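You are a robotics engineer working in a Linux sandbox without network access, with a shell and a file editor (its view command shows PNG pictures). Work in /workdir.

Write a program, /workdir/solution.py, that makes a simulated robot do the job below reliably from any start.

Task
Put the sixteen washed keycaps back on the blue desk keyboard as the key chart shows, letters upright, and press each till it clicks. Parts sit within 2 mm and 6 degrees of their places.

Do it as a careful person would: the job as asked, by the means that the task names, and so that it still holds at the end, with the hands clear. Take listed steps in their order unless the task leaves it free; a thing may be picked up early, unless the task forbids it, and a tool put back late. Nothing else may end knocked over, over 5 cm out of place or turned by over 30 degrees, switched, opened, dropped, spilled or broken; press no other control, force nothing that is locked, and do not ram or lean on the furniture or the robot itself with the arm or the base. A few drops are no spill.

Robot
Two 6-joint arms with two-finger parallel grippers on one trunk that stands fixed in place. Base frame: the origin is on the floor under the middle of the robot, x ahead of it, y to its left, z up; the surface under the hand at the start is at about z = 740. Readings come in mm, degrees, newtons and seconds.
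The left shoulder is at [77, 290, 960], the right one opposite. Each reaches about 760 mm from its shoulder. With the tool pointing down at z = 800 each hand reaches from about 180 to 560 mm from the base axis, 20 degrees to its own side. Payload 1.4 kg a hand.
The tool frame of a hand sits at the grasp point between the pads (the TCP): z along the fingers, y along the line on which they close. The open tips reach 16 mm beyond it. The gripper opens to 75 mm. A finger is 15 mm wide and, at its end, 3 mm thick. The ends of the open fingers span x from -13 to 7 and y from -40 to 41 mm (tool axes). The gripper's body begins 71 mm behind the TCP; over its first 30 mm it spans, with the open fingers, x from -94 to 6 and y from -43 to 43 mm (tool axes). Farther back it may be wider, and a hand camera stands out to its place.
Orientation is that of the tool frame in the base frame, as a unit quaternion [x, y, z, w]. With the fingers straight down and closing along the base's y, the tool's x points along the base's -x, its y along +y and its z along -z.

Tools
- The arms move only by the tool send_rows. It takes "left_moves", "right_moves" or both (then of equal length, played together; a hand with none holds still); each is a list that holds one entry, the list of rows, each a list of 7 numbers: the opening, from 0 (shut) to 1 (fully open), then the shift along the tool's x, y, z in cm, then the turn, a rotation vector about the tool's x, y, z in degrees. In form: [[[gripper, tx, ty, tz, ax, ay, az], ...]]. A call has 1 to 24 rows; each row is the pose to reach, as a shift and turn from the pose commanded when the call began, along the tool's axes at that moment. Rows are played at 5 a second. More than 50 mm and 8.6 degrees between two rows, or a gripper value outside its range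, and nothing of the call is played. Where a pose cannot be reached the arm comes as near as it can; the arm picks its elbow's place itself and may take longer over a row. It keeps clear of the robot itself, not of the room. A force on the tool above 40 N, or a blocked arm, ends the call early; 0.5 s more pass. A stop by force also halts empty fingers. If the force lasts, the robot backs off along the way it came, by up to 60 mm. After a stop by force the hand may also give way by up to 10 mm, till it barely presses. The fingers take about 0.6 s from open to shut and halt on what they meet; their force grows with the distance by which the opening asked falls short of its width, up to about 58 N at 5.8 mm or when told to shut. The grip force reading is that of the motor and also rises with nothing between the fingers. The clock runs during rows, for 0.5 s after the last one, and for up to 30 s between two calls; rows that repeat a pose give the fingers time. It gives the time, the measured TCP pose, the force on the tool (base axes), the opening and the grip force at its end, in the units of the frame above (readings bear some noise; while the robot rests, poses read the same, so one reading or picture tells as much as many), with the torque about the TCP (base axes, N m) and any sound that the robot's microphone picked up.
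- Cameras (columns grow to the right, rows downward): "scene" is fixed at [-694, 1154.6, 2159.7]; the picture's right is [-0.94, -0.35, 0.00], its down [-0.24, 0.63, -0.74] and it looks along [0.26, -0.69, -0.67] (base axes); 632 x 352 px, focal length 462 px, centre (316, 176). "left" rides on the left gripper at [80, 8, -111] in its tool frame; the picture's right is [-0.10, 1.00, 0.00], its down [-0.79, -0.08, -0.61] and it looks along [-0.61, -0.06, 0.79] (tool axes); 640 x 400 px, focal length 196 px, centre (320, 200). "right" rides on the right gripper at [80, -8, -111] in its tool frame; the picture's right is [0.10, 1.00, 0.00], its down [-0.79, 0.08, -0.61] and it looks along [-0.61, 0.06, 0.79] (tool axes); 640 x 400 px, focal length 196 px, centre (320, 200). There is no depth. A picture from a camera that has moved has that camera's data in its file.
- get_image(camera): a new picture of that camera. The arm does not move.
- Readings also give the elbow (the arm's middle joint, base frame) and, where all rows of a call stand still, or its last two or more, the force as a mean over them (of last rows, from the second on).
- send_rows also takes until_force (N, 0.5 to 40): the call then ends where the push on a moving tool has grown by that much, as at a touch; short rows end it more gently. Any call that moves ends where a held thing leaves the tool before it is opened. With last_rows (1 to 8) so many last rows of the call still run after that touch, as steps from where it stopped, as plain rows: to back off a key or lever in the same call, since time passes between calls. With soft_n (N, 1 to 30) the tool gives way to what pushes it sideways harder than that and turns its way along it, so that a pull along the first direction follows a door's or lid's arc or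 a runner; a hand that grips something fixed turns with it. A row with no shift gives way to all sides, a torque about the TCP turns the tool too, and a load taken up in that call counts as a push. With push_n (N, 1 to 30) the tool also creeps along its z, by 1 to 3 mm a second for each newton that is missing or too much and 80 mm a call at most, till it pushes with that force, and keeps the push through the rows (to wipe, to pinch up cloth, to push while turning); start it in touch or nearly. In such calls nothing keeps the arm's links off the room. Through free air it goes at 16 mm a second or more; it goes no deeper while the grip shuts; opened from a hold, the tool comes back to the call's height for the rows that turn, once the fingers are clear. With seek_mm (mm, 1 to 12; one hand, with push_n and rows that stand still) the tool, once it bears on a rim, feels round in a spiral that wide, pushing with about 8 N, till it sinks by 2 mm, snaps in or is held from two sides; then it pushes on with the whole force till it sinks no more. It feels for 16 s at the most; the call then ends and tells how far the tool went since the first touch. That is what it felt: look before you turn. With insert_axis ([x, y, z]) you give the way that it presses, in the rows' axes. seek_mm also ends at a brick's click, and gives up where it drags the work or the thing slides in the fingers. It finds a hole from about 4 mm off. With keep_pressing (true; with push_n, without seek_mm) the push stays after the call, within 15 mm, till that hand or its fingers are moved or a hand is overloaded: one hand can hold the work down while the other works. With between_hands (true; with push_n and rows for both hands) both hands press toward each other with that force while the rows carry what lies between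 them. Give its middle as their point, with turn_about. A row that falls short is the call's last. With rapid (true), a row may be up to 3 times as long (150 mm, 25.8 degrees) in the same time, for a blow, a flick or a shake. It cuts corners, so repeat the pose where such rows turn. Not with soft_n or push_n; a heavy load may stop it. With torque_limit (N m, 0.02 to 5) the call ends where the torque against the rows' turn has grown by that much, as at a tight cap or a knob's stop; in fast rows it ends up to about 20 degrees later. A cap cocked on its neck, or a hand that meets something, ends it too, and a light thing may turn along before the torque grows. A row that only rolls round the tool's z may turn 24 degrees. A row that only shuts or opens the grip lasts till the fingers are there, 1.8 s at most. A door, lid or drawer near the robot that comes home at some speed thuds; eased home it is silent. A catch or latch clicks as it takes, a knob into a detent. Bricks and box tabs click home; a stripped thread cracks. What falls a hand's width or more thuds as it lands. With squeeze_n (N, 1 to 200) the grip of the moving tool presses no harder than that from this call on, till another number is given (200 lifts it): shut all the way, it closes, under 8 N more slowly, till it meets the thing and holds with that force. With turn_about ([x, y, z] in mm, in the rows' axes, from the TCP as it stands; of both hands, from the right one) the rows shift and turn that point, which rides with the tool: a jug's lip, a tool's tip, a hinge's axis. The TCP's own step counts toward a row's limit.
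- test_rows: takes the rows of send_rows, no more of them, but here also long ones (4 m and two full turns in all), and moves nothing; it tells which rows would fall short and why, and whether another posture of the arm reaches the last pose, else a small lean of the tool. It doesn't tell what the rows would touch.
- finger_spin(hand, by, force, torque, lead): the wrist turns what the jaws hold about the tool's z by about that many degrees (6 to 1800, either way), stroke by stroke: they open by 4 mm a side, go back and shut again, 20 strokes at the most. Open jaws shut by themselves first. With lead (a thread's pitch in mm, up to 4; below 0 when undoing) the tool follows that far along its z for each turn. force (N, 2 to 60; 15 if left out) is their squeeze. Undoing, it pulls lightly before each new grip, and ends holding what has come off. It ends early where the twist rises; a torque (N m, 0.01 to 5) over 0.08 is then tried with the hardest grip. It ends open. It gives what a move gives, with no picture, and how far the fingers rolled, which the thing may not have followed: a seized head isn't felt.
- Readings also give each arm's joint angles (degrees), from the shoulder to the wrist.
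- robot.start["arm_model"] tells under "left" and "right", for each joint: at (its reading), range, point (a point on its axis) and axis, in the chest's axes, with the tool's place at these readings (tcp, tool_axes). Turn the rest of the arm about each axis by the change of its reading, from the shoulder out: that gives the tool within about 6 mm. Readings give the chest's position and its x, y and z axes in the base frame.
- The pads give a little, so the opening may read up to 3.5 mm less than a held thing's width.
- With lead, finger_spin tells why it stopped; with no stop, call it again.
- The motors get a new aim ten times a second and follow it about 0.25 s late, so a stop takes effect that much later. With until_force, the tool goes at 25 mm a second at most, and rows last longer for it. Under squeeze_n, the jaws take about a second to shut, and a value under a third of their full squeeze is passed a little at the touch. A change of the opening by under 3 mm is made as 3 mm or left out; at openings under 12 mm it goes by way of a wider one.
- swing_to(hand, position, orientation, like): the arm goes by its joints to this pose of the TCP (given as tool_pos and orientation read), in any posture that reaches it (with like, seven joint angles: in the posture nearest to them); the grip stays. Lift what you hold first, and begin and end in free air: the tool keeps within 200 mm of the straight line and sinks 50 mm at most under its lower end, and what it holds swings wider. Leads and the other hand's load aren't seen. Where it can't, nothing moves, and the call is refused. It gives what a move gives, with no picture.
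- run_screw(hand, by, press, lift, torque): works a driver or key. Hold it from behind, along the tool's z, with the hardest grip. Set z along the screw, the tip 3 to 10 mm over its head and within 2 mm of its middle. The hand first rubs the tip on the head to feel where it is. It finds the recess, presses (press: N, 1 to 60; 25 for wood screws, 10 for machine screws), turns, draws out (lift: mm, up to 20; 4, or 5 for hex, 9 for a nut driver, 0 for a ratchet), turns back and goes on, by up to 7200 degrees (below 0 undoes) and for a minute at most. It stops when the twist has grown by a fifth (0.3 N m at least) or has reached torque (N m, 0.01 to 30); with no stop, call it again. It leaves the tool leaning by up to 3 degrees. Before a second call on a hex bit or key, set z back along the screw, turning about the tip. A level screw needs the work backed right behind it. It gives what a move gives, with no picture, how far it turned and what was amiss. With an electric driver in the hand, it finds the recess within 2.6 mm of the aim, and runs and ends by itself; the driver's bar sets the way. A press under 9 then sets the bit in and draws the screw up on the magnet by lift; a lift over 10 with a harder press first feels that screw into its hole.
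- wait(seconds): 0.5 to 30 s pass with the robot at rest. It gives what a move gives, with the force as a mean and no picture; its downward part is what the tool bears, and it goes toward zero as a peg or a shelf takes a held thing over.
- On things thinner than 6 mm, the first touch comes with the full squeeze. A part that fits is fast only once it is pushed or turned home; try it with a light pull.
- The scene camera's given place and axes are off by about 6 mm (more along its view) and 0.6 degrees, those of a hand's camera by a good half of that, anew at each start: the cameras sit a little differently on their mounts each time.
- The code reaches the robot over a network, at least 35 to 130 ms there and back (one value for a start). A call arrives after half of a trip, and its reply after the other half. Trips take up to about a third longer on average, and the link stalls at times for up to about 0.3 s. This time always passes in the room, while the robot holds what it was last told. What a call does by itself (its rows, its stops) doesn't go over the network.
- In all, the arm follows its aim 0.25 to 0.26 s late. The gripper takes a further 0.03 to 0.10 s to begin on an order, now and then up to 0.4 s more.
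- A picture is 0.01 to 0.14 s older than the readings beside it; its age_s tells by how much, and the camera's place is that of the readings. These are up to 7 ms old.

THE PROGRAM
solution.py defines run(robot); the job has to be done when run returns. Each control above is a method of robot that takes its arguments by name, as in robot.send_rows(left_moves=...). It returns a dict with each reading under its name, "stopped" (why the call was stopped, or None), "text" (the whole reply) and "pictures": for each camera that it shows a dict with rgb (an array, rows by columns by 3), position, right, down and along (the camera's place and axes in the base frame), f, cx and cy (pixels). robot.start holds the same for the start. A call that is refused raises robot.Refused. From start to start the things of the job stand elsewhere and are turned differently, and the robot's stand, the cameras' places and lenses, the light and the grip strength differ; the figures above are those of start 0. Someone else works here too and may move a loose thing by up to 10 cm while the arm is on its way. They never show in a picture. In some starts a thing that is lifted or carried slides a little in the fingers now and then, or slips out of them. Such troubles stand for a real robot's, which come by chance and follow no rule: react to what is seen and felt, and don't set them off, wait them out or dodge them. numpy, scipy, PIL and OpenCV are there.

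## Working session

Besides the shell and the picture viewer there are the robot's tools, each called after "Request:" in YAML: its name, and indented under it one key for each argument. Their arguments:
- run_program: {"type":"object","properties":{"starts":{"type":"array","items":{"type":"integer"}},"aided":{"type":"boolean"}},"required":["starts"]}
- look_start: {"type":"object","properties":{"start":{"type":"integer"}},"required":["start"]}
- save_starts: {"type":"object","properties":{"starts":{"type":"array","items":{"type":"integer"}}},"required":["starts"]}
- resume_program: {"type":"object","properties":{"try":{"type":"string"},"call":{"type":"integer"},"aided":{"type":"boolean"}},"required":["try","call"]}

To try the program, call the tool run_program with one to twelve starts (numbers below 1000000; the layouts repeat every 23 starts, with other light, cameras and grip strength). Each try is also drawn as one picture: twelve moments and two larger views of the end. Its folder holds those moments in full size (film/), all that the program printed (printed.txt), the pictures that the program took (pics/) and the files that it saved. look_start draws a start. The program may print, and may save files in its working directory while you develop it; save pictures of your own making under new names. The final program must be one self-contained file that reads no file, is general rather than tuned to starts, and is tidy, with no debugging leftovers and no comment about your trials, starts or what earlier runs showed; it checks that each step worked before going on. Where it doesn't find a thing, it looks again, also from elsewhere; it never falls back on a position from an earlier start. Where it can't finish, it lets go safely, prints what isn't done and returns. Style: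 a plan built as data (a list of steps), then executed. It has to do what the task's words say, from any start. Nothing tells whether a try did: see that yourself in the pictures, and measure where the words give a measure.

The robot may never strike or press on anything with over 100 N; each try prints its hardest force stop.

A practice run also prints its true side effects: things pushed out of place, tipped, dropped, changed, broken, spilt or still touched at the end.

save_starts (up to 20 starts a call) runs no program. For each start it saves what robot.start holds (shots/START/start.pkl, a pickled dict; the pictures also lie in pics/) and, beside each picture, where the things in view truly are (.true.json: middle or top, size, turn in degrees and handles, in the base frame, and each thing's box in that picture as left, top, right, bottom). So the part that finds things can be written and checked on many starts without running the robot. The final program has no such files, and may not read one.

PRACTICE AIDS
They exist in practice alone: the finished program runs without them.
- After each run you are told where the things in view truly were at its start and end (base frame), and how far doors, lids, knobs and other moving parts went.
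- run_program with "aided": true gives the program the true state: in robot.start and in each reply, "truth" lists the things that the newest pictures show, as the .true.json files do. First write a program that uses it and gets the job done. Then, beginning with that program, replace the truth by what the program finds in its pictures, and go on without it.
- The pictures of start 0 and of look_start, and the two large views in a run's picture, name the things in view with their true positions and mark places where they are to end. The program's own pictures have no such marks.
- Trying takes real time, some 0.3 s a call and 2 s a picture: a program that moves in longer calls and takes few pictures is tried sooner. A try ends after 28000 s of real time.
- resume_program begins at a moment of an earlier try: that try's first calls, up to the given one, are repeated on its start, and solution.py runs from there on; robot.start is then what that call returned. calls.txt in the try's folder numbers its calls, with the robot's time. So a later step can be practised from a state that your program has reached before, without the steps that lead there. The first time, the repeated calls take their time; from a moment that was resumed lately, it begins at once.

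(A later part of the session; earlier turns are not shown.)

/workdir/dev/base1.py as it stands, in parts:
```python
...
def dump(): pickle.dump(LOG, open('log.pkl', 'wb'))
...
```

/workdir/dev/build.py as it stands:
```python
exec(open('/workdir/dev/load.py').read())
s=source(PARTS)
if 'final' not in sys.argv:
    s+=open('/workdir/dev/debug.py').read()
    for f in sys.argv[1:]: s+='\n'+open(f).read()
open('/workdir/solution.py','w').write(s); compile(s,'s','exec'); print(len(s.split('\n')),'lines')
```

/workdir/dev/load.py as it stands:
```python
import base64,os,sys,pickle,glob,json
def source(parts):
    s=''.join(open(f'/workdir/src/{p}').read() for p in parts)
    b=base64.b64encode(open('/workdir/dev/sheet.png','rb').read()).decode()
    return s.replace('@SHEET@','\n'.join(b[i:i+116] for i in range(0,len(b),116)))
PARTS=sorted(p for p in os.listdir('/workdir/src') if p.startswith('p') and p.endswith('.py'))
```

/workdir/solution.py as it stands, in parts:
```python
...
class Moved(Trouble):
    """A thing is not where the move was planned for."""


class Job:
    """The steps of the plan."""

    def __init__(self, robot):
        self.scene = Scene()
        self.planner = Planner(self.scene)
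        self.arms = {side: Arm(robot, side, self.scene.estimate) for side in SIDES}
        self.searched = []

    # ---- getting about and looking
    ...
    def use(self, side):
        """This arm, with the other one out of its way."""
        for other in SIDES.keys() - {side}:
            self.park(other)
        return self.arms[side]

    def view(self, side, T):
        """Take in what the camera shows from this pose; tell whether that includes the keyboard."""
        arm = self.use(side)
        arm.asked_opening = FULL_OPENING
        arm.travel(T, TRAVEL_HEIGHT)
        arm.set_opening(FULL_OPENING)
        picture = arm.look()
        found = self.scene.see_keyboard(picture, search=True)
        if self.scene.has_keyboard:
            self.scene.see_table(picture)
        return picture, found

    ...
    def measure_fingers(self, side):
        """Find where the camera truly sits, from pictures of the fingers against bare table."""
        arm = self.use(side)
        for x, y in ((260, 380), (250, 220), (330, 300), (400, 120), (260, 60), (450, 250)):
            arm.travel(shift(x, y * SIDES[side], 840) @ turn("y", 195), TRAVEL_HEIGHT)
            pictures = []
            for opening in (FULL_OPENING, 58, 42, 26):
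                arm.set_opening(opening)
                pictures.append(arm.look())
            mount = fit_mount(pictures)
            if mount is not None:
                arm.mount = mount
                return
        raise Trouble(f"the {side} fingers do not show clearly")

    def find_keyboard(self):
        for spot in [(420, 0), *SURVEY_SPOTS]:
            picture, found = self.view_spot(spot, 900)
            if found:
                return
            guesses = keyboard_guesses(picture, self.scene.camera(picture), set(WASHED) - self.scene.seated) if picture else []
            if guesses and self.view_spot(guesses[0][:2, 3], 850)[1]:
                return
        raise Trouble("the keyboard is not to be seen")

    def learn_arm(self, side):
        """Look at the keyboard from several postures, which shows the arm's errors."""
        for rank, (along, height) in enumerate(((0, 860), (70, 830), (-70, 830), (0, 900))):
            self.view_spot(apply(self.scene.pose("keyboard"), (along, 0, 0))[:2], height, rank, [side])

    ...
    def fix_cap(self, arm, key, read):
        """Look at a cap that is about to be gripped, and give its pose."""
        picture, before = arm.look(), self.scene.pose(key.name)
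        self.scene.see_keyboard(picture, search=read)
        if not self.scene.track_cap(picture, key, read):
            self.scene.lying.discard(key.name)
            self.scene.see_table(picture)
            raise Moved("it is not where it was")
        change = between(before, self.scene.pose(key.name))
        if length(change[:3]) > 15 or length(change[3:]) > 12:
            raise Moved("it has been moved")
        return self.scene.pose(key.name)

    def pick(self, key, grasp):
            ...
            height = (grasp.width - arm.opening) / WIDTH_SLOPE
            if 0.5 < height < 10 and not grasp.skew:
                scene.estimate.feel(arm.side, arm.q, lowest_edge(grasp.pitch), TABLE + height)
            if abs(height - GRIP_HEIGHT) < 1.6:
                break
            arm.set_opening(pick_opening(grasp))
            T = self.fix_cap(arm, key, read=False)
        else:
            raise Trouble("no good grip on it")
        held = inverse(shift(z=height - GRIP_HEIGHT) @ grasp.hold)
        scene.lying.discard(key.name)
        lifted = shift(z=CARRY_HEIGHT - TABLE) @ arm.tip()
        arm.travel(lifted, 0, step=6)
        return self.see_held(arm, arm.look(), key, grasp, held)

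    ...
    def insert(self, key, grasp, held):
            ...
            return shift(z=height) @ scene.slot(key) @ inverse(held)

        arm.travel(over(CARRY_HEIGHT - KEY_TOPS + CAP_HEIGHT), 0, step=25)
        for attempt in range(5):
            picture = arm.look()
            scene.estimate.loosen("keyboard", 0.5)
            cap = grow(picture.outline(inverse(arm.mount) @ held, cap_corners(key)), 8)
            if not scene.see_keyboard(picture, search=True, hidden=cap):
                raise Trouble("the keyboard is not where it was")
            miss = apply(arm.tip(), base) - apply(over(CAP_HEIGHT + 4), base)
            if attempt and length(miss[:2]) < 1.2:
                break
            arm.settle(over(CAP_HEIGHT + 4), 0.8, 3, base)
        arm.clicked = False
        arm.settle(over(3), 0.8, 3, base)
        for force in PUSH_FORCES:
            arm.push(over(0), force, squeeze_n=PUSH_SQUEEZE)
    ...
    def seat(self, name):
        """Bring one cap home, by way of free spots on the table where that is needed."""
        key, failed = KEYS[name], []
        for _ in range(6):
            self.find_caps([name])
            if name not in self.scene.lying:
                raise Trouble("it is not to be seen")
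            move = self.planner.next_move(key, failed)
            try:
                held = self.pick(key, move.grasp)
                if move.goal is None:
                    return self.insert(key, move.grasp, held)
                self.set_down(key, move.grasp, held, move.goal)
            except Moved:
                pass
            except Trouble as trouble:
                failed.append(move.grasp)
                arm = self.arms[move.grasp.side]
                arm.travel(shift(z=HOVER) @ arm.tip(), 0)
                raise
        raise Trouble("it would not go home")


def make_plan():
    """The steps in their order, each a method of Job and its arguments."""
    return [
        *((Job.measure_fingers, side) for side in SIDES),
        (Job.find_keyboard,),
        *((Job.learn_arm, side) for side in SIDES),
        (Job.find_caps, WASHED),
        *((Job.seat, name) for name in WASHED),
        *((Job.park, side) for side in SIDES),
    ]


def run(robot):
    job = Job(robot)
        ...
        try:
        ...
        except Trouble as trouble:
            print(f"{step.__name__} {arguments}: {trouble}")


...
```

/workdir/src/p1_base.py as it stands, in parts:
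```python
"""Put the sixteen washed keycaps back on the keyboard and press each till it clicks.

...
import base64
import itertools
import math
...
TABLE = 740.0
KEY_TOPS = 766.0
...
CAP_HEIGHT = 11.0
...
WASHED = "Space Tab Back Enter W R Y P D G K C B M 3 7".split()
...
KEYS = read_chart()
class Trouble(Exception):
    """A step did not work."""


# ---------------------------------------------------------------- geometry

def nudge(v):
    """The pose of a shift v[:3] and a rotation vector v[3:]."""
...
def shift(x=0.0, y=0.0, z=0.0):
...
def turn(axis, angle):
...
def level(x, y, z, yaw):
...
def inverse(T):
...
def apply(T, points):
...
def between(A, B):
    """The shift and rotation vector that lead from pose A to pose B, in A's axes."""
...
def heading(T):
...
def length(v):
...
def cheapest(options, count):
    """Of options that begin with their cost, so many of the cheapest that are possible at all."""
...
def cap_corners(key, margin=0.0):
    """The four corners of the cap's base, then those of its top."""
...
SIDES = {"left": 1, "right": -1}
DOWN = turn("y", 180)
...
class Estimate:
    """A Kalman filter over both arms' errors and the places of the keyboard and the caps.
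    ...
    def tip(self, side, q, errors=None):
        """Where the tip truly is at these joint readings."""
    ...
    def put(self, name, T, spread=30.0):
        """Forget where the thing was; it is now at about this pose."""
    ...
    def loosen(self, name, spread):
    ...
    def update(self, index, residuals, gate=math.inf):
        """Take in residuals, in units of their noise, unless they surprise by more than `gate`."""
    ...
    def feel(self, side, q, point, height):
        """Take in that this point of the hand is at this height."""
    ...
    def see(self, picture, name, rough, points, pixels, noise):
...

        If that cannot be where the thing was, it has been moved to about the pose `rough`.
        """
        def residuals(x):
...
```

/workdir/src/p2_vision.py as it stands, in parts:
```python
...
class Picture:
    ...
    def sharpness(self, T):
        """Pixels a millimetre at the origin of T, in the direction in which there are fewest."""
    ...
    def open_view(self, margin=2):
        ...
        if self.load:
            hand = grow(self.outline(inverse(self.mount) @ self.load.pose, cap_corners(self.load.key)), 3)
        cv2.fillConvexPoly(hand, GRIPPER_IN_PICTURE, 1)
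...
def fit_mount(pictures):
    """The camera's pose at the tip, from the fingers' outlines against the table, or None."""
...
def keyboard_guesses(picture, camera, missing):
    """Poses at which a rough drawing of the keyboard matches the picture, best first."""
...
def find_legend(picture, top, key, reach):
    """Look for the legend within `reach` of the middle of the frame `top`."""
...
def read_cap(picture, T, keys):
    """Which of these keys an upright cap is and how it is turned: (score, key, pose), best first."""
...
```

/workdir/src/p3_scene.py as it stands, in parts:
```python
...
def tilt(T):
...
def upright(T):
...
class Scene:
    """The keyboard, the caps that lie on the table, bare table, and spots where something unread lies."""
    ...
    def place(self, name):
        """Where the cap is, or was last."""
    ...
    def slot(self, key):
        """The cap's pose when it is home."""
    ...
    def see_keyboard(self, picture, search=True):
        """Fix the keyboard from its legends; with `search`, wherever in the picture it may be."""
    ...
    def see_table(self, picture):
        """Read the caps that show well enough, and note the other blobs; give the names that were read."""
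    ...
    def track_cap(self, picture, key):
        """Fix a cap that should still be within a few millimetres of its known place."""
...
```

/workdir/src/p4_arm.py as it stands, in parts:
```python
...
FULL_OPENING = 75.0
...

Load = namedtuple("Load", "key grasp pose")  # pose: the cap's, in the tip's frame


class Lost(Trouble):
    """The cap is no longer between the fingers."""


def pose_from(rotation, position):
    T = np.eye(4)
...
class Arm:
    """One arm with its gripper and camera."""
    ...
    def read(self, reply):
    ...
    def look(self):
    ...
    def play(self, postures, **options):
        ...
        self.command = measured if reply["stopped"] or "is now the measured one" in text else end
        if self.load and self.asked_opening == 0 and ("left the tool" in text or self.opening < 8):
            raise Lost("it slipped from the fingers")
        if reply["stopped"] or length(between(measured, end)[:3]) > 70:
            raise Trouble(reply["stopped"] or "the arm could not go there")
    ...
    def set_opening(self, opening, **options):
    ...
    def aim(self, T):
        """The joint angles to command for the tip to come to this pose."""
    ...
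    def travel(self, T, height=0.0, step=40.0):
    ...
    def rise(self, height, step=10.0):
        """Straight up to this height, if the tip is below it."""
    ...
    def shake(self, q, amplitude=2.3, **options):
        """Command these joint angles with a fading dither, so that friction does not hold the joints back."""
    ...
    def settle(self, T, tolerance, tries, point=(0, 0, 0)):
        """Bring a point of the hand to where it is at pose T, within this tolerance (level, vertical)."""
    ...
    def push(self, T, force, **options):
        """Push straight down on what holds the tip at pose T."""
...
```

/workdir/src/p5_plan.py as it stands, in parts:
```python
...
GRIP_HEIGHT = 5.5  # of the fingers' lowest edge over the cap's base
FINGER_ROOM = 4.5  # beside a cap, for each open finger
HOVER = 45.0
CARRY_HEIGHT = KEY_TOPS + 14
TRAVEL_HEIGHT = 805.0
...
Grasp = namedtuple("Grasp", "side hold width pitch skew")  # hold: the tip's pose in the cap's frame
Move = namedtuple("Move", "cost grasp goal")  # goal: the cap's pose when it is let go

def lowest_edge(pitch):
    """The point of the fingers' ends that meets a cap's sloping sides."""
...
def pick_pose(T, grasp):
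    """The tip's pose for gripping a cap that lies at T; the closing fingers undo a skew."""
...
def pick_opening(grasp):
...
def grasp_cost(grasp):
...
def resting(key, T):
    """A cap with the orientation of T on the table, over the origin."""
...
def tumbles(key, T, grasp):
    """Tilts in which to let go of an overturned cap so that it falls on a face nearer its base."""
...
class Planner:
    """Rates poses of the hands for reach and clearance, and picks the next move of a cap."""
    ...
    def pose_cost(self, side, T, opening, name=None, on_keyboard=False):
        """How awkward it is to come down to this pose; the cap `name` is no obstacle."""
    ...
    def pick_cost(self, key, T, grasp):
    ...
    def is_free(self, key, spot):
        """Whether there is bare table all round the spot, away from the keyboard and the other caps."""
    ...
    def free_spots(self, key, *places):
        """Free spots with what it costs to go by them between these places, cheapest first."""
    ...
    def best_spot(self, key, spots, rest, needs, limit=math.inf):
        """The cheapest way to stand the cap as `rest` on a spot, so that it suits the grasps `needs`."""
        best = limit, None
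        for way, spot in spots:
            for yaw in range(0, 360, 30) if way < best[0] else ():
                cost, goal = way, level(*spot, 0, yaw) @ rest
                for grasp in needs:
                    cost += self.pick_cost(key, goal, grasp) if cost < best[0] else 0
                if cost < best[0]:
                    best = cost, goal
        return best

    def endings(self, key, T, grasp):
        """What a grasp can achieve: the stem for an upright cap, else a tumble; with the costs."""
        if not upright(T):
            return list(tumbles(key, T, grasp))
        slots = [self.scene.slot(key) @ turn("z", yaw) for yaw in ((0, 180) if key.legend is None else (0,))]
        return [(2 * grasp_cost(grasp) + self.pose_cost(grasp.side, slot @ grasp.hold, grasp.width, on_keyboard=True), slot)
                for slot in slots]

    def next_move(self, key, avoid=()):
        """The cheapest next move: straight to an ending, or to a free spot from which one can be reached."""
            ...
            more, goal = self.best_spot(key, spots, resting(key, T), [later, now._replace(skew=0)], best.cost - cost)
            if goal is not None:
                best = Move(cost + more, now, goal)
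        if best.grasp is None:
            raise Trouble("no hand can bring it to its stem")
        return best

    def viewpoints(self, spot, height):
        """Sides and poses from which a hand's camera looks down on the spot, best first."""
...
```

```bash
cd /workdir && python3 - <<'EOF'
p='src/p5_plan.py'; s=open(p).read()
a=s.index("    def endings("); b=s.index("    def next_move(")
s=s[:a]+'''    def stem_cost(self, key, side, held):
        """The cost of bringing a cap so held to its stem, and the pose held: a blank cap fits both ways round."""
        options = [(0.0, held), (0.3 if key.legend is None else math.inf, held @ turn("z", 180))]
        return min(((cost + self.pose_cost(side, self.scene.slot(key) @ inverse(pose), 18, on_keyboard=True), pose)
                    for cost, pose in cheapest(options, 2)), key=first)

    def endings(self, key, T, grasp):
        """What a grasp can achieve, and at what cost: the stem for an upright cap, else a tumble."""
        if upright(T):
            return [(2 * grasp_cost(grasp) + self.stem_cost(key, grasp.side, inverse(grasp.hold))[0], None)]
        return list(tumbles(key, T, grasp))

'''+s[b:]
s=s.replace('''            if not upright(T):
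                more, goal = self.best_spot(key, spots, goal, [grasp], best.cost - cost)
                cost += more
            if goal is not None and cost < best.cost:
                best = Move(cost, grasp, goal)
''','''            if goal is not None:
                more, goal = self.best_spot(key, spots, goal, [grasp], best.cost - cost)
                cost += more
            if cost < best.cost:
                best = Move(cost, grasp, goal)
''')
s=s.replace('''            if goal is not None:
                best = Move(cost + more, now, goal)
''','''            if cost + more < best.cost:
                best = Move(cost + more, now, goal)
''')
s=s.replace('''        best = limit, None
        for way, spot in spots:
            for yaw in range(0, 360, 30) if way < best[0] else ():
                cost, goal = way, level(*spot, 0, yaw) @ rest
                for grasp in needs:
                    cost += self.pick_cost(key, goal, grasp) if cost < best[0] else 0
                if cost < best[0]:
                    best = cost, goal
        return best
''','''        best = math.inf, None
        for way, spot in spots:
            for yaw in range(0, 360, 30) if way < limit else ():
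                cost, goal = way, level(*spot, 0, yaw) @ rest
                for grasp in needs:
                    cost += self.pick_cost(key, goal, grasp) if cost < limit else 0
                if cost < limit:
                    best, limit = (cost, goal), cost
        return best
''')
s=s.replace('''# goal: the cap's pose when it is let go''','''# goal: the cap's pose when it is let go, or None for its stem''')
open(p,'w').write(s)
p='src/p4_arm.py'; s=open(p).read()
s=s.replace('''class Lost(Trouble):
    """The cap is no longer between the fingers."""


''','')
s=s.replace('''            raise Lost("it slipped from the fingers")
''','''            self.estimate.put(self.load.key.name, self.tip() @ self.load.pose)
            self.load = None
            raise Moved("it slipped from the fingers")
''')
s=s.replace("if self.load and self.asked_opening == 0 and (","if self.load and (")
open(p,'w').write(s)
p='src/p1_base.py'; s=open(p).read()
s=s.replace('''    """A step did not work."""
''','''    """A step did not work."""


class Moved(Trouble):
    """A thing is not where the move was planned for."""
''')
open(p,'w').write(s)
p='src/p2_vision.py'; s=open(p).read()
s=s.replace("cap_corners(self.load.key)), 3)","cap_corners(self.load.key, 2)), 4)")
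open(p,'w').write(s)
EOF
cat > src/p6_job.py <<'EOF'


# ---------------------------------------------------------------- the job

CARRY_SQUEEZE, PUSH_SQUEEZE = 10, 14
PUSH_FORCES = (6, 12, 17, 22, 27)
WIDTH_SLOPE = 5 / 11  # by how much a cap narrows for each millimetre of height
SURVEY_SPOTS = [np.array([x, y]) for x in (480, 300, 620) for y in (100, -100, 300, -300)]


class Job:
    """The steps of the plan."""

    def __init__(self, robot):
        self.scene = Scene()
        self.planner = Planner(self.scene)
        self.arms = {side: Arm(robot, side, self.scene.estimate) for side in SIDES}

    # ---- getting about and looking

    def park(self, side):
        arm = self.arms[side]
        if not arm.parked:
            arm.travel(shift(270, 450 * SIDES[side], 950) @ DOWN, 880)
            arm.parked = True

    def use(self, side):
        """This arm, with the other one out of its way."""
        for other in SIDES.keys() - {side}:
            self.park(other)
        return self.arms[side]

    def view(self, side, T):
        """Take in what the camera shows from this pose; tell whether that includes the keyboard."""
        arm = self.use(side)
        arm.asked_opening = FULL_OPENING
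        arm.travel(T, TRAVEL_HEIGHT)
        arm.set_opening(FULL_OPENING)
        picture = arm.look()
        found = self.scene.see_keyboard(picture)
        if self.scene.has_keyboard:
            self.scene.see_table(picture)
        return picture, found

    def view_spot(self, spot, height, rank=0, sides=SIDES):
        views = [(cost + self.arms[side].parked, side, T)
                 for cost, side, T in self.planner.viewpoints(spot, height) if side in sides]
        if not views:
            return None, False
        return self.view(*sorted(views, key=first)[rank % len(views)][1:])

    def measure_fingers(self, side):
        """Find where the camera truly sits, from pictures of the fingers against bare table."""
        arm = self.use(side)
        for x, y in ((260, 380), (250, 220), (330, 300), (400, 120), (260, 60), (450, 250)):
            arm.travel(shift(x, y * SIDES[side], 840) @ turn("y", 195), TRAVEL_HEIGHT)
            pictures = []
            for opening in (FULL_OPENING, 58, 42, 26):
                arm.set_opening(opening)
                pictures.append(arm.look())
            mount = fit_mount(pictures)
            if mount is not None:
                arm.mount = mount
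                return
        raise Trouble(f"the {side} fingers do not show clearly")

    def find_keyboard(self):
        last = self.scene.pose("keyboard")[:2, 3] if self.scene.has_keyboard else (420, 0)
        for spot in [last, *SURVEY_SPOTS]:
            picture, found = self.view_spot(spot, 900)
            if found:
                return
            guesses = keyboard_guesses(picture, self.scene.camera(picture), set(WASHED) - self.scene.seated) if picture else []
            if guesses and self.view_spot(guesses[0][:2, 3], 850)[1]:
                return
        raise Trouble("the keyboard is not to be seen")

    def learn_arm(self, side):
        """Look at the keyboard from several postures, which shows the arm's errors."""
        for rank, (along, height) in enumerate(((0, 860), (70, 830), (-70, 830), (0, 900))):
            self.view_spot(apply(self.scene.pose("keyboard"), (along, 0, 0))[:2], height, rank, [side])

    def find_caps(self, names):
        """Look where these caps were last, at what lies unread, and round the table, till they are found."""
        scene = self.scene
        for rank, height in enumerate((820, 810, 840)):
            visited = []
            while missing := [name for name in names if name not in scene.lying | scene.seated]:
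                last = [scene.place(name) for name in missing if name in scene.estimate.placed]
                near = last[0] if last else scene.pose("keyboard")[:2, 3]
                unread, others = (sorted(spots, key=lambda spot: length(spot - near)) for spots in (scene.unread, SURVEY_SPOTS))
                views = [(spot, height + 20) for spot in last] + [(spot, height) for spot in unread]
                views += [(spot, height + 60) for spot in others]
                views = [view for view in views if all(length(view[0] - spot) > 20 for spot in visited)]
                if not views:
                    break
                visited.append(views[0][0])
                self.view_spot(*views[0], rank)

    # ---- handling a cap

    def hover_over(self, arm, key, grasp):
        """Bring the open hand over the cap and make sure that the grasp still suits it."""
        scene, planned = self.scene, self.scene.pose(key.name)
        hover = shift(z=HOVER) @ pick_pose(planned, grasp)
        arm.asked_opening = pick_opening(grasp)
        arm.travel(hover, hover[2, 3] + 5)
        arm.shake(arm.aim(hover))
        picture = arm.look()
        scene.see_keyboard(picture)
        if key.name not in scene.see_table(picture) and not (key.name in scene.lying and scene.track_cap(picture, key)):
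            scene.lying.discard(key.name)
            raise Moved("it is not where it was")
        change = between(planned, scene.pose(key.name))
        if length(change[:3]) > 15 or length(change[3:]) > 15:
            raise Moved("it has been moved")
        if self.planner.pick_cost(key, scene.pose(key.name), grasp) == math.inf:
            raise Moved("there is no longer room for the hand")

    def close_in(self, arm, key, grasp, height, tolerance):
        """Bring the open fingers to this height over their grasp, by what the camera shows."""
        for _ in range(3):
            arm.settle(shift(z=height) @ pick_pose(self.scene.pose(key.name), grasp), tolerance, 3)
            picture = arm.look()
            self.scene.see_keyboard(picture, search=False)
            self.scene.track_cap(picture, key)
            miss = arm.tip()[:3, 3] - pick_pose(self.scene.pose(key.name), grasp)[:3, 3] - (0, 0, height)
            if length(miss[:2]) < tolerance[0] + 0.8 and abs(miss[2]) < tolerance[1] + 0.5:
                return

    def grip(self, arm, key, grasp):
        """Shut the fingers on the cap; give its pose in the tip's frame, or None if the grip is a poor one."""
        T = self.scene.pose(key.name)
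        hold = inverse(T) @ arm.tip()
        arm.set_opening(0, squeeze_n=CARRY_SQUEEZE)
        arm.set_opening(0)
        height = (grasp.width - arm.opening) / WIDTH_SLOPE
        if not upright(T) or grasp.skew:
            return inverse(grasp.hold) if -3 < height < 8.5 else None
        if 1.5 < height < 10:
            self.scene.estimate.feel(arm.side, arm.q, lowest_edge(grasp.pitch), TABLE + height)
        if abs(height - GRIP_HEIGHT) > 2:
            return None
        across = grasp.hold[:3, 1]  # the fingers centre the cap and square it
        hold = turn("z", math.degrees(math.asin(np.cross(hold[:3, 1], across)[2]))) @ hold
        hold[:3, 3] -= across * (across @ hold[:3, 3])
        hold[2, 3] += height - apply(hold, lowest_edge(grasp.pitch))[2]
        return inverse(hold)

    def pick(self, arm, key, grasp):
        """Grip the cap and lift it."""
        self.hover_over(arm, key, grasp)
        self.close_in(arm, key, grasp, 13, (2.0, 2.5))
        for _ in range(3):
            self.close_in(arm, key, grasp, 0, (1.2, 1.0))
            held = self.grip(arm, key, grasp)
            if held is not None:
                break
            arm.set_opening(pick_opening(grasp))
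            if not self.scene.track_cap(arm.look(), key):
                self.scene.lying.discard(key.name)
                self.scene.fallen.add(key.name)
                raise Trouble("it got away from the fingers")
        else:
            raise Trouble("no good grip on it")
        arm.load = Load(key, grasp, held, arm.opening)
        self.scene.lying.discard(key.name)
        self.scene.fallen.add(key.name)
        arm.rise(arm.tip()[2, 3] + CARRY_HEIGHT - TABLE, step=6)

    def check_load(self, arm, picture):
        """Make sure by its legend that the right cap is held the right way round, and note how it has slid."""
        key, grasp, held, opening = arm.load
        if abs(arm.opening - opening) > 1.2:
            raise Trouble("it has slid in the fingers")
        camera = inverse(arm.mount)
        if key.legend is None or picture.sharpness(camera @ held @ shift(z=CAP_HEIGHT)) < 0.85:
            return
        held = held @ shift(*find_legend(picture, camera @ held @ shift(z=CAP_HEIGHT), key, 4)[1])
        score, reading, T = read_cap(picture, camera @ held, [KEYS[name] for name in WASHED if KEYS[name].half == key.half])[0]
        if score < 0.6 or reading.name != key.name or length(between(camera @ held, T)) > 1:
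            raise Trouble("its legend does not show as it should")
        arm.load = arm.load._replace(pose=held)

    def release(self, arm, room):
        """Open the fingers by so much on each side and draw them up and out."""
        arm.load = None
        arm.set_opening(arm.opening + 2 * room)
        arm.shake(arm.aim(shift(z=12) @ arm.tip()), 1.2)
        arm.rise(TRAVEL_HEIGHT - 15)

    def set_down(self, arm, goal, check=True):
        """Carry the load to this pose on the table and let it go."""
        key, _, held, _ = arm.load
        T = goal @ inverse(held)
        arm.travel(shift(z=CARRY_HEIGHT - TABLE) @ T, step=25)
        picture = arm.look()
        self.scene.see_keyboard(picture)
        self.scene.see_table(picture)
        if check and not self.planner.is_free(key, goal[:2, 3]):
            raise Moved("the spot for it is no longer free")
        arm.settle(shift(z=10) @ T, (3, 2), 2)
        arm.settle(T, (3, 1.2), 3)
        self.scene.estimate.put(key.name, goal, 3)
        if tilt(goal) < 1:
            self.scene.lying.add(key.name)
        self.release(arm, FINGER_ROOM + 1)

    def line_up(self, arm, key, held):
        """Bring the hand to just over the cap's stem; give the tip's pose for the cap to be home."""
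        scene, low = self.scene, False
        for _ in range(8):
            cost, held = self.planner.stem_cost(key, arm.side, arm.load.pose if arm.load else held)
            if cost == math.inf:
                raise Moved("the hand can no longer reach the stem")
            home, base = scene.slot(key) @ inverse(held), held[:3, 3]
            over = shift(z=CAP_HEIGHT + 4) @ home
            miss = apply(arm.tip(), base) - apply(over, base)
            if low and length(miss[:2]) < 1.4 and length(between(arm.tip(), over)[3:]) < 2:
                return home, base
            low = length(miss[:2]) < 12 and length(between(arm.tip(), over)[3:]) < 12
            if low:
                arm.settle(over, (0.9, 1.5), 4, base)
            else:
                carry = shift(z=CARRY_HEIGHT - KEY_TOPS - 4) @ over
                arm.travel(carry, carry[2, 3], step=25)
            picture = arm.look()
            scene.estimate.loosen("keyboard", 0.3)
            if not scene.see_keyboard(picture):
                raise KeyboardGone("the keyboard is not where it was")
            if arm.load:
                self.check_load(arm, picture)
        raise Trouble("the hand does not come to rest over the stem")

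    def push_home(self, arm, home, base):
        """Go down and push, harder and harder, till the cap clicks; tell whether it did."""
        arm.clicked = False
        arm.settle(shift(z=5) @ home, (1.0, 2.0), 3, base)
        if arm.tip()[2, 3] < home[2, 3] + 9:
            for force in PUSH_FORCES:
                if not arm.clicked:
                    arm.push(home, force, squeeze_n=PUSH_SQUEEZE)
            arm.shake(arm.aim(arm.tip()), 1.2)
        self.scene.estimate.loosen("keyboard", 1.5)
        return arm.clicked

    def insert(self, arm):
        """Carry the load to its stem and push it down till it clicks."""
        key = arm.load.key
        for _ in range(2):
            if self.push_home(arm, *self.line_up(arm, key, arm.load.pose)):
                self.scene.seated.add(key.name)
                self.scene.fallen.discard(key.name)
                return self.release(arm, 1.7)
            arm.rise(CARRY_HEIGHT + GRIP_HEIGHT, step=5)
        raise Trouble("it does not click")

    def let_go(self, arm):
        """Free the hand; a cap that it still holds goes back on the table."""
        for tries_left in (2, 1, 0):
            if arm.load:
                key, grasp, held, _ = arm.load
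                with contextlib.suppress(Trouble):
                    arm.rise(CARRY_HEIGHT + GRIP_HEIGHT)
                    spots = self.planner.free_spots(key, arm.tip()[:2, 3])
                    rest = resting(key, self.scene.pose(key.name))
                    goal = self.planner.best_spot(key, spots, rest, [grasp._replace(skew=0)])[1]
                    self.set_down(arm, self.scene.pose(key.name) if goal is None else goal, tries_left)
        arm.rise(TRAVEL_HEIGHT - 15)

    def seat(self, name, limit):
        """Bring one cap home, by way of free spots where that is needed, unless a move costs over `limit`."""
        key, failed = KEYS[name], []
        for _ in range(12):
            self.find_caps([name])
            if name in self.scene.seated:
                return
            if name not in self.scene.lying:
                raise Trouble("it is not to be seen")
            move = self.planner.next_move(key, failed)
            if move.cost > limit:
                return
            arm = self.use(move.grasp.side)
            try:
                self.pick(arm, key, move.grasp)
                if move.goal is None:
                    self.insert(arm)
                else:
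                    self.set_down(arm, move.goal)
            except Trouble as trouble:
                if not isinstance(trouble, Moved):
                    failed.append(move.grasp)
                self.let_go(arm)
                if isinstance(trouble, KeyboardGone):
                    self.find_keyboard()
        raise Trouble("it would not go home")


def make_plan():
    """The steps in their order, each a method of Job and its arguments."""
    return [
        *((Job.measure_fingers, side) for side in SIDES),
        (Job.find_keyboard,),
        *((Job.learn_arm, side) for side in SIDES),
        (Job.find_caps, WASHED),
        *((Job.seat, name, limit) for limit in (3.5, math.inf) for name in WASHED),
        *((Job.park, side) for side in SIDES),
    ]


def run(robot):
    job = Job(robot)
    for step, *arguments in make_plan():
        try:
            step(job, *arguments)
        except Trouble as trouble:
            print(f"{step.__name__} {arguments}: {trouble}")
    print("not done:", [name for name in WASHED if name not in job.scene.seated])
EOF
sed -i 's/^import itertools/import contextlib\nimport itertools/' src/p1_base.py
sed -i 's/Load = namedtuple("Load", "key grasp pose")/Load = namedtuple("Load", "key grasp pose opening")/' src/p4_arm.py
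python3 - <<'EOF'
p='/workdir/src/p1_base.py'; s=open(p).read()
s=s.replace('''    """A thing is not where the move was planned for."""
''','''    """A thing is not where the move was planned for."""


class KeyboardGone(Moved):
    """The keyboard does not show where it should."""
''')
open(p,'w').write(s)
EOF
cat > dev/debug.py <<'EOF'


# ======== development instrumentation ========
import pickle as _pk, time as _time, traceback as _tb, functools as _ft
np.set_printoptions(precision=2, suppress=True, linewidth=220)
_OUT = open('out.txt', 'w'); _LOG = []; _S = dict(n=0, t=0, truth={}, pic=0)
def P(*a): print('[%d %.0fs]' % (_S['n'], _S['t']), *a, file=_OUT, flush=True)
_NM = {'three': '3', 'seven': '7', 'back': 'Back', 'tab': 'Tab', 'enter': 'Enter', 'space': 'Space', 'blue': 'keyboard'}
def _short(n):
    w = n.split(); return w[1].upper() if w[0] == 'letter' else _NM.get(w[0], n)
class _Robot:
    def __init__(s, r): s._r = r; s.start = r.start; s.Refused = r.Refused
    def __getattr__(s, k):
        f = getattr(s._r, k)
        def g(**kw):
            r = f(**kw); _S['n'] += 1
            if 'time' in r: _S['t'] = r['time']
            if r.get('truth'): _S['truth'] = {_short(t['name']): t for t in r['truth']}
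            ex = [l for l in r['text'].split('\n') if l and not l.startswith(('left_', 'right_', 'chest', 'head', 'time', 'stops so'))] if k == 'send_rows' else []
            if ex: P('   !', ex)
            _S['reply'] = r if k == 'send_rows' else _S.get('reply')
            return r
        return g
def _wrap(cls, name, before=None, after=None):
    f = getattr(cls, name, None)
    if f is None: return
    @_ft.wraps(f)
    def g(s, *a, **k):
        if before: before(s, *a, **k)
        try: r = f(s, *a, **k)
        except Trouble as e:
            if cls is not Arm and not getattr(e, 'told', 0): P('  X', name, type(e).__name__, e); e.told = 1
            raise
        if after: after(s, r, *a, **k)
        return r
    setattr(cls, name, g)
def _tr(n):
    t = _S['truth'].get(n); return t and (t['centre'], t['yaw'], t['tilt'], t['foot_top_z'])
def _g(g): return '%s p%d s%d w%d' % (g.side, g.pitch, g.skew, g.width)
def _look(s, r):
    r.n = _S['n']; _LOG.append(dict(k='look', n=_S['n'], side=s.side, q=s.q, opening=s.opening, mount=s.mount, tip=s.tip(), truth=_S['truth'], step=_S.get('step'), load=s.load and (s.load.key.name, s.load.pose),
        board=s.estimate.pose('keyboard') if 'keyboard' in s.estimate.placed else None, seated=set(_S['job'].scene.seated)))
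_wrap(Arm, 'look', after=_look)
def _settled(s, r, T, tolerance=0, tries=0, point=(0, 0, 0)): P('    settle', r, apply(s.tip(), point) - apply(T, point), 'droop', s.droop)
_wrap(Arm, 'settle', after=_settled)
_wrap(Arm, 'push', after=lambda s, r, T, force, **k: P('    push', force, 'off', s.tip()[:3, 3] - T[:3, 3], 'F', _S['reply'][s.side + '_contact_force'], 'open', s.opening, s.clicked))
_wrap(Estimate, 'feel', before=lambda s, side, q, point, height: P('    feel h %.2f est %.2f' % (height - TABLE, apply(s.tip(side, q), point)[2] - TABLE)))
_see = Estimate.see
def _see2(s, picture, name, rough, points, pixels, noise):
    rel = lambda: inverse(s.pose(name)) @ s.tip(picture.side, picture.q)
    a = rel() if name in s.placed else None
    r = _see(s, picture, name, rough, points, pixels, noise)
    _LOG.append(dict(k='see', n=picture.n, name=name, points=points, pixels=pixels, ok=r, pose=s.pose(name) if name in s.placed else None, tip=s.tip(picture.side, picture.q)))
    if a is not None and (name == 'keyboard' or _S.get('step') == name or not r): P('    see', name, len(points), r, 'tip change', rel()[:3, 3] - a[:3, 3], '%.2f deg' % length(between(a, rel())[3:]))
    return r
Estimate.see = _see2
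_wrap(Job, '__init__', before=lambda s, robot: _S.update(job=s))
_wrap(Job, 'view', after=lambda s, r, side, T: P(' view', side, T[:3, 3].round(), round(heading(T @ DOWN)), r[1], 'lying', len(s.scene.lying), 'unread', len(s.scene.unread), _tr(_S.get('step')) or ''))
_wrap(Job, 'measure_fingers', after=lambda s, r, side: P('mount', side, s.arms[side].mount[:3, 3] + (2, 0, 16)))
def _seat(s, name, limit):
    _S['step'] = name
    if name not in s.scene.seated: P('== seat', name, limit)
_wrap(Job, 'seat', before=_seat)
_wrap(Planner, 'next_move', after=lambda s, r, key, *a: P('  move %.1f' % r.cost, _g(r.grasp), 'stem' if r.goal is None else (r.goal[:3, 3].round().tolist(), round(tilt(r.goal)))))
_wrap(Job, 'pick', before=lambda s, arm, key, g: P('  pick', key.name, _g(g), s.scene.pose(key.name)[:3, 3].round(), round(heading(s.scene.pose(key.name))), 'tilt', round(tilt(s.scene.pose(key.name)))))
_wrap(Job, 'grip', after=lambda s, r, arm, key, g: P('    grip', arm.opening, None if r is None else between(inverse(g.hold), r)))
def _chk(s, arm, picture): _S['before'] = arm.load.pose
_wrap(Job, 'check_load', before=_chk, after=lambda s, r, arm, picture: P('    load', between(_S['before'], arm.load.pose)[:2], arm.opening))
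_wrap(Job, 'set_down', before=lambda s, arm, goal, *a: P('  set down', goal[:3, 3].round(), round(heading(goal))))
_wrap(Job, 'insert', before=lambda s, arm: (P('  insert'), _S.update(ins=arm.load)), after=lambda s, r, arm: P('  OK', _S['ins'].key.name))
for _n in 'line_up hover_over find_keyboard let_go press'.split(): _wrap(Job, _n)
def _rel(s, arm, room):
    if room < 3 and CHECK:
        key, g, held, _ = arm.load; p = arm.look()
        ok = s.scene.see_keyboard(p, search=False)
        P('    seated vs held', ok, between(s.scene.slot(key), arm.tip() @ held), 'prior', between(s.scene.slot(key), arm.tip() @ _S['ins'].pose)[:3], _tr(key.name))
        _LOG.append(dict(k='seated', n=p.n, name=key.name, grasp=tuple(g), held=held, prior=_S['ins'].pose, true=inverse(arm.tip()) @ s.scene.slot(key)))
_wrap(Job, 'release', before=_rel)
CHECK = True
_run = run
def run(robot):
    t = _time.time()
    try: _run(_Robot(robot))
    except Exception: P(_tb.format_exc()); print('CRASH')
    P('done', 'real %.0f' % (_time.time() - t), 'missing', [n for n in WASHED if n not in _S['job'].scene.seated]); _pk.dump(_LOG, open('log.pkl', 'wb'))
EOF
python3 dev/build.py && time python3 /tmp/t6.py
```

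```text
1589 lines
0 2s Tab:r0 l0 | W:r0 l0 | P:r12 | D:l20 | G:l20 | C:l20 | M:r43 l0
1 2s Tab:r0 l0 | Back:r33 r0 | Enter:l33 r0 | W:l12 | R:l33 | Y:r12 | D:l27 l12 | G:r12 | C:l33 | M:l0 r0 | 3:r27 | 7:l0 r-12
2 2s Tab:l20 r0 | W:r20 | Y:l20 | P:r20 | D:r12 | G:r33 r0 | K:r43 r0 | C:l33 r0 | M:l20 | 3:r-20 | 7:l27
3 2s Back:r27 r0 | W:r0 l0 | R:l0 l0 | G:r12 | K:r27 | C:l-12 | B:l12 l0 | M:l38 r0 | 3:r-20 l0 | 7:l33 l12
4 1s Space:r12 | Tab:FAIL | W:r-27 | R:l-12 | D:l-12 | C:l20 r0 | 3:r-27 | 7:r38 r0
5 3s Space:l20 | Tab:l43 l0 | Back:r20 | Enter:r12 | W:l27 | P:r33 | G:l20 | C:l47s28 l0 | B:r0 l0
6 3s Tab:r27 l0 | Back:r12 | W:r-12 l0 | R:l38 l0 | Y:l33 l0 | P:r20 r12 | G:r0 l0 | K:r0 l12 | C:l-12 | M:l27 l0 | 3:r0 l0 | 7:l-20 l0
7 2s Tab:r0 l0 | Enter:l20 | W:r27 l0 | Y:l0 l0 | D:l20 | C:l12 l0 | B:r12 | 3:r0 l0 | 7:l20
8 3s Tab:r43 l0 | Back:r12 | Enter:l33 | Y:l47 l12 | P:r20 | D:FAIL | K:r20 | C:l47 l0 | M:l12 | 3:l33 l0 | 7:l-12
9 2s Tab:r27 l0 | Enter:l0 r0 | W:r0 l0 | R:l33 l0 | Y:l27 | D:l0 l0 | G:r12 | B:r12 | 3:l20 | 7:r0 r12
10 5s Tab:l0 r0 | Back:r27 | Enter:r20 r27 | W:l43 r0 | R:l0 r0 | Y:r20 | P:r-12 | D:l0 r0 | G:r-20 | C:l0 r0 | 3:l12 r0
11 2s Back:r12 l0 | Y:r27 | P:r27 | D:r20 | G:r0 l0 | K:r12 | M:r12 l0 | 7:r38 l0
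12 1s Tab:r20 | Enter:r12 | W:r12 | R:l12 | G:r0 r0 | M:l27 | 3:r20 | 7:l0 r0
13 2s Tab:r0 l0 | W:r0 l0 | R:l20 | Y:l-12 | P:l43 l0 | G:l-12 | K:l38 l0 | C:r20 | B:r12 | M:l-12 | 3:l12
14 2s Tab:r-12 l0 | Back:r-20 r12 | Enter:l12 | W:l27 | P:r0 l0 | G:r0 l0 | K:r27 | 3:r38 l0
15 2s Back:l20 r0 | Enter:l0 r0 | R:r0 l0 | D:l33 l0 | G:r33 l0 | B:r12 | 3:r0 l0 | 7:l20
16 2s Tab:l27 | Enter:l0 r0 | W:r38s-14 r-20 | R:FAIL | D:r20 | K:r27 r0 | B:r33 r0 | M:l0 r0 | 3:r27 | 7:FAIL
17 2s Back:r-33 r0 | W:r27 l0 | Y:l0 l0 | D:l20 | G:r27 | C:l-20 l0 | B:r12 | 3:r20 l0 | 7:l20
18 2s Tab:r0 l0 | Back:l38 r0 | Enter:r12 | W:l20 | Y:r27 | D:l-12 | G:r20 | C:l33 l0 | 3:r0 l0 | 7:r20
19 2s Back:l20 | Enter:l12 | W:l33 l0 | P:r-12 l0 | D:l27 l0 | K:l12 | B:l33 l0
20 2s Space:FAIL | Tab:l27 l0 | Back:r12 | Enter:r33 r0 | W:r0 l0 | R:r20 | Y:r12 | G:r12 | C:r33 l0 | M:r20 | 3:r27 | 7:r12
21 1s W:r12 | Y:r38 r0 | D:r20 | K:r27 | C:l27
22 2s Tab:l33 l0 | Enter:r38 r0 | W:r0 l0 | Y:r27 l0 | P:r-33 r0 | G:r12 | K:r20 r0 | C:r43 l0 | M:l0 r0 | 7:l12
real	0m49.736s
user	0m49.761s
sys	0m0.068s
```

```bash
cd /workdir && python3 dev/build.py && ls runs | tail -3
```

```text
1589 lines
018_start20
018_start3
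018_start9
```

Request:
run_program:
  starts: [3,9,12,21]
  aided: true

```text
start 3: the program ran to its end; ended at 8765 s after 4245 calls; force stops 3, the hardest at 40 N; side effects: none; picture: runs/019_start3/film.png
truly, at the start (base frame, mm): blue desk keyboard middle [417.0, 1.0, 753.0], turned -90.0 degrees; three keycap middle [217.0, -55.0, 745.0], turned -117.0 degrees; seven keycap middle [585.0, 22.0, 745.0], turned 131.0 degrees; back keycap middle [582.0, -154.0, 745.0], turned 110.0 degrees; tab keycap middle [217.0, 17.0, 745.0], turned 179.0 degrees; letter w keycap middle [336.0, -309.0, 745.0], turned 26.0 degrees; letter r keycap middle [301.0, 18.0, 745.0], turned 87.0 degrees; letter y keycap middle [234.0, 60.0, 745.0], turned -81.0 degrees; letter p keycap middle [407.0, -339.0, 745.0], turned -21.0 degrees; letter d keycap middle [295.0, 77.0, 745.0], turned 153.0 degrees; letter g keycap middle [448.0, -239.0, 745.0], turned 78.0 degrees; letter k keycap middle [579.0, -90.0, 745.0], turned -53.0 degrees; enter keycap middle [309.0, -140.0, 745.0], turned 173.0 degrees; letter c keycap middle [234.0, 233.0, 745.0], turned -130.0 degrees; letter b keycap middle [516.0, 158.0, 745.0], turned 131.0 degrees; letter m keycap middle [637.0, 200.0, 745.0], turned -65.0 degrees
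truly, at the end (base frame, mm): blue desk keyboard middle [398.0, -8.0, 753.0], turned -91.0 degrees; three keycap middle [438.0, 68.0, 761.0], turned -91.0 degrees; seven keycap middle [436.0, -8.0, 761.0], turned -91.0 degrees; back keycap middle [482.0, -234.0, 745.0], turned 122.0 degrees; tab keycap middle [419.0, 121.0, 761.0], turned -91.0 degrees; letter w keycap middle [419.0, 78.0, 761.0], turned -91.0 degrees; letter r keycap middle [418.0, 40.0, 762.0], turned -92.0 degrees; letter y keycap middle [418.0, 1.0, 761.0], turned -91.0 degrees; letter p keycap middle [416.0, -75.0, 761.0], turned -90.0 degrees; letter d keycap middle [399.0, 54.0, 761.0], turned -91.0 degrees; letter g keycap middle [399.0, 16.0, 761.0], turned -91.0 degrees; letter k keycap middle [398.0, -41.0, 761.0], turned -91.0 degrees; enter keycap middle [397.0, -129.0, 762.0], turned -91.0 degrees; letter c keycap middle [380.0, 45.0, 761.0], turned -91.0 degrees; letter b keycap middle [380.0, 7.0, 761.0], turned -91.0 degrees; letter m keycap middle [379.0, -31.0, 761.0], turned -91.0 degrees
seat ['Enter', 3.5]: it would not go home
seat ['R', 3.5]: it is not to be seen
seat ['Y', 3.5]: it is not to be seen
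seat ['Back', inf]: it would not go home
seat ['Enter', inf]: it is not to be seen
seat ['R', inf]: it is not to be seen
seat ['Y', inf]: it is not to be seen
not done: ['Back', 'Enter', 'R', 'Y']

start 9: the program ran to its end; ended at 5578 s after 2696 calls; force stops 1, the hardest at 40 N; side effects: none; picture: runs/019_start9/film.png
truly, at the start (base frame, mm): blue desk keyboard middle [428.0, -19.0, 753.0], turned -90.0 degrees; three keycap middle [320.0, -181.0, 745.0], turned -167.0 degrees; seven keycap middle [338.0, -84.0, 745.0], turned 75.0 degrees; back keycap middle [497.0, -370.0, 745.0], turned 158.0 degrees; tab keycap middle [606.0, -275.0, 745.0], turned 15.0 degrees; letter w keycap middle [400.0, -349.0, 745.0], turned 13.0 degrees; letter r keycap middle [575.0, 35.0, 745.0], turned 157.0 degrees; letter y keycap middle [606.0, 172.0, 745.0], turned -141.0 degrees; letter p keycap middle [308.0, -40.0, 745.0], turned 161.0 degrees; letter d keycap middle [270.0, -41.0, 745.0], turned 80.0 degrees; letter g keycap middle [277.0, -234.0, 745.0], turned 14.0 degrees; letter k keycap middle [436.0, -226.0, 745.0], turned -161.0 degrees; enter keycap middle [490.0, 194.0, 745.0], turned -159.0 degrees; letter c keycap middle [566.0, 205.0, 745.0], turned 106.0 degrees; letter b keycap middle [555.0, -197.0, 745.0], turned -149.0 degrees; letter m keycap middle [301.0, -119.0, 745.0], turned -166.0 degrees
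truly, at the end (base frame, mm): blue desk keyboard middle [447.0, -42.0, 753.0], turned -105.0 degrees; three keycap middle [504.0, 22.0, 761.0], turned -105.0 degrees; seven keycap middle [362.0, -108.0, 745.0], turned -19.0 degrees; back keycap middle [452.0, -171.0, 761.0], turned -105.0 degrees; tab keycap middle [530.0, 177.0, 745.0], turned 70.0 degrees; letter w keycap middle [488.0, 36.0, 761.0], turned -106.0 degrees; letter r keycap middle [478.0, -1.0, 761.0], turned -106.0 degrees; letter y keycap middle [468.0, -37.0, 761.0], turned -104.0 degrees; letter p keycap middle [449.0, -111.0, 761.0], turned -105.0 degrees; letter d keycap middle [463.0, 18.0, 761.0], turned -105.0 degrees; letter g keycap middle [453.0, -19.0, 761.0], turned -104.0 degrees; letter k keycap middle [439.0, -74.0, 761.0], turned -105.0 degrees; enter keycap middle [416.0, -159.0, 761.0], turned -105.0 degrees; letter c keycap middle [442.0, 14.0, 761.0], turned -105.0 degrees; letter b keycap middle [433.0, -23.0, 761.0], turned -105.0 degrees; letter m keycap middle [423.0, -60.0, 761.0], turned -105.0 degrees
seat ['G', 3.5]: it is not to be seen
seat ['Tab', inf]: it would not go home
seat ['G', inf]: it is not to be seen
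seat ['7', inf]: it is not to be seen
not done: ['Tab', 'G', '7']

start 12: the program ran to its end; ended at 8886 s after 4469 calls; force stops 3, the hardest at 40 N; side effects: none; picture: runs/019_start12/film.png
truly, at the start (base frame, mm): blue desk keyboard middle [422.0, -50.0, 753.0], turned -90.0 degrees; three keycap middle [306.0, -244.0, 745.0], turned -151.0 degrees; seven keycap middle [263.0, 127.0, 745.0], turned 122.0 degrees; back keycap middle [559.0, -205.0, 745.0], turned -68.0 degrees; tab keycap middle [389.0, -249.0, 745.0], turned -69.0 degrees; letter w keycap middle [341.0, -346.0, 745.0], turned -136.0 degrees; letter r keycap middle [272.0, 176.0, 745.0], turned -128.0 degrees; letter y keycap middle [305.0, 122.0, 745.0], turned 162.0 degrees; letter p keycap middle [270.0, -78.0, 745.0], turned 166.0 degrees; letter d keycap middle [480.0, 227.0, 745.0], turned 145.0 degrees; letter g keycap middle [432.0, -257.0, 745.0], turned 55.0 degrees; letter k keycap middle [476.0, -263.0, 745.0], turned 146.0 degrees; enter keycap middle [517.0, -77.0, 745.0], turned 168.0 degrees; letter c keycap middle [314.0, -50.0, 745.0], turned 133.0 degrees; letter b keycap middle [245.0, -30.0, 745.0], turned -3.0 degrees; letter m keycap middle [611.0, 128.0, 745.0], turned -29.0 degrees
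truly, at the end (base frame, mm): blue desk keyboard middle [427.0, -56.0, 753.0], turned -95.0 degrees; three keycap middle [471.0, 16.0, 761.0], turned -95.0 degrees; seven keycap middle [465.0, -59.0, 761.0], turned -95.0 degrees; back keycap middle [454.0, -183.0, 761.0], turned -95.0 degrees; tab keycap middle [457.0, 70.0, 761.0], turned -93.0 degrees; letter w keycap middle [453.0, 28.0, 761.0], turned -95.0 degrees; letter r keycap middle [450.0, -10.0, 761.0], turned -95.0 degrees; letter y keycap middle [447.0, -48.0, 761.0], turned -95.0 degrees; letter p keycap middle [440.0, -124.0, 761.0], turned -95.0 degrees; letter d keycap middle [432.0, 6.0, 761.0], turned -95.0 degrees; letter g keycap middle [429.0, -32.0, 761.0], turned -95.0 degrees; letter k keycap middle [424.0, -89.0, 761.0], turned -95.0 degrees; enter keycap middle [416.0, -177.0, 761.0], turned -94.0 degrees; letter c keycap middle [412.0, -2.0, 761.0], turned -95.0 degrees; letter b keycap middle [245.0, -62.0, 745.0], turned 3.0 degrees; letter m keycap middle [406.0, -78.0, 761.0], turned -95.0 degrees
seat ['Tab', 3.5]: it is not to be seen
seat ['Enter', 3.5]: it would not go home
seat ['B', 3.5]: it is not to be seen
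seat ['Tab', inf]: it is not to be seen
seat ['B', inf]: it is not to be seen
seat ['7', inf]: it is not to be seen
not done: ['Tab', 'B', '7']

start 21: the program ran to its end; ended at 4259 s after 2330 calls; force stops 0; side effects: none; picture: runs/019_start21/film.png
truly, at the start (base frame, mm): blue desk keyboard middle [304.0, 34.0, 753.0], turned -103.0 degrees; three keycap middle [416.0, -197.0, 745.0], turned 142.0 degrees; seven keycap middle [476.0, 117.0, 745.0], turned -103.0 degrees; back keycap middle [353.0, -396.0, 745.0], turned -150.0 degrees; letter w keycap middle [547.0, -302.0, 745.0], turned 116.0 degrees; letter r keycap middle [376.0, -185.0, 745.0], turned 36.0 degrees; letter y keycap middle [633.0, -93.0, 745.0], turned 112.0 degrees; letter p keycap middle [249.0, -361.0, 745.0], turned -77.0 degrees; letter d keycap middle [567.0, -121.0, 745.0], turned 176.0 degrees; letter g keycap middle [437.0, -341.0, 745.0], turned 99.0 degrees; letter k keycap middle [586.0, -170.0, 745.0], turned 147.0 degrees; enter keycap middle [344.0, -235.0, 745.0], turned -5.0 degrees; letter c keycap middle [516.0, -8.0, 745.0], turned 2.0 degrees; letter b keycap middle [447.0, -260.0, 745.0], turned -13.0 degrees; letter m keycap middle [497.0, 51.0, 745.0], turned 64.0 degrees; space bar middle [479.0, -87.0, 745.0], turned -53.0 degrees
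truly, at the end (base frame, mm): blue desk keyboard middle [335.0, -63.0, 753.0], turned -84.0 degrees; three keycap middle [431.0, 32.0, 745.0], turned 96.0 degrees; seven keycap middle [373.0, -59.0, 761.0], turned -84.0 degrees; back keycap middle [408.0, -131.0, 745.0], turned -90.0 degrees; tab keycap middle [341.0, 67.0, 761.0], turned -84.0 degrees; letter w keycap middle [345.0, 24.0, 761.0], turned -84.0 degrees; letter r keycap middle [349.0, -14.0, 761.0], turned -84.0 degrees; letter y keycap middle [353.0, -52.0, 761.0], turned -84.0 degrees; letter p keycap middle [361.0, -127.0, 761.0], turned -84.0 degrees; letter d keycap middle [329.0, -2.0, 761.0], turned -85.0 degrees; letter g keycap middle [333.0, -39.0, 761.0], turned -84.0 degrees; letter k keycap middle [339.0, -96.0, 761.0], turned -85.0 degrees; enter keycap middle [348.0, -184.0, 761.0], turned -84.0 degrees; letter c keycap middle [311.0, -13.0, 761.0], turned -83.0 degrees; letter b keycap middle [315.0, -51.0, 761.0], turned -84.0 degrees; letter m keycap middle [319.0, -89.0, 761.0], turned -84.0 degrees
seat ['Back', 3.5]: it is not to be seen
seat ['3', 3.5]: it is not to be seen
seat ['Back', inf]: it is not to be seen
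seat ['3', inf]: it is not to be seen
not done: ['Back', '3']
```

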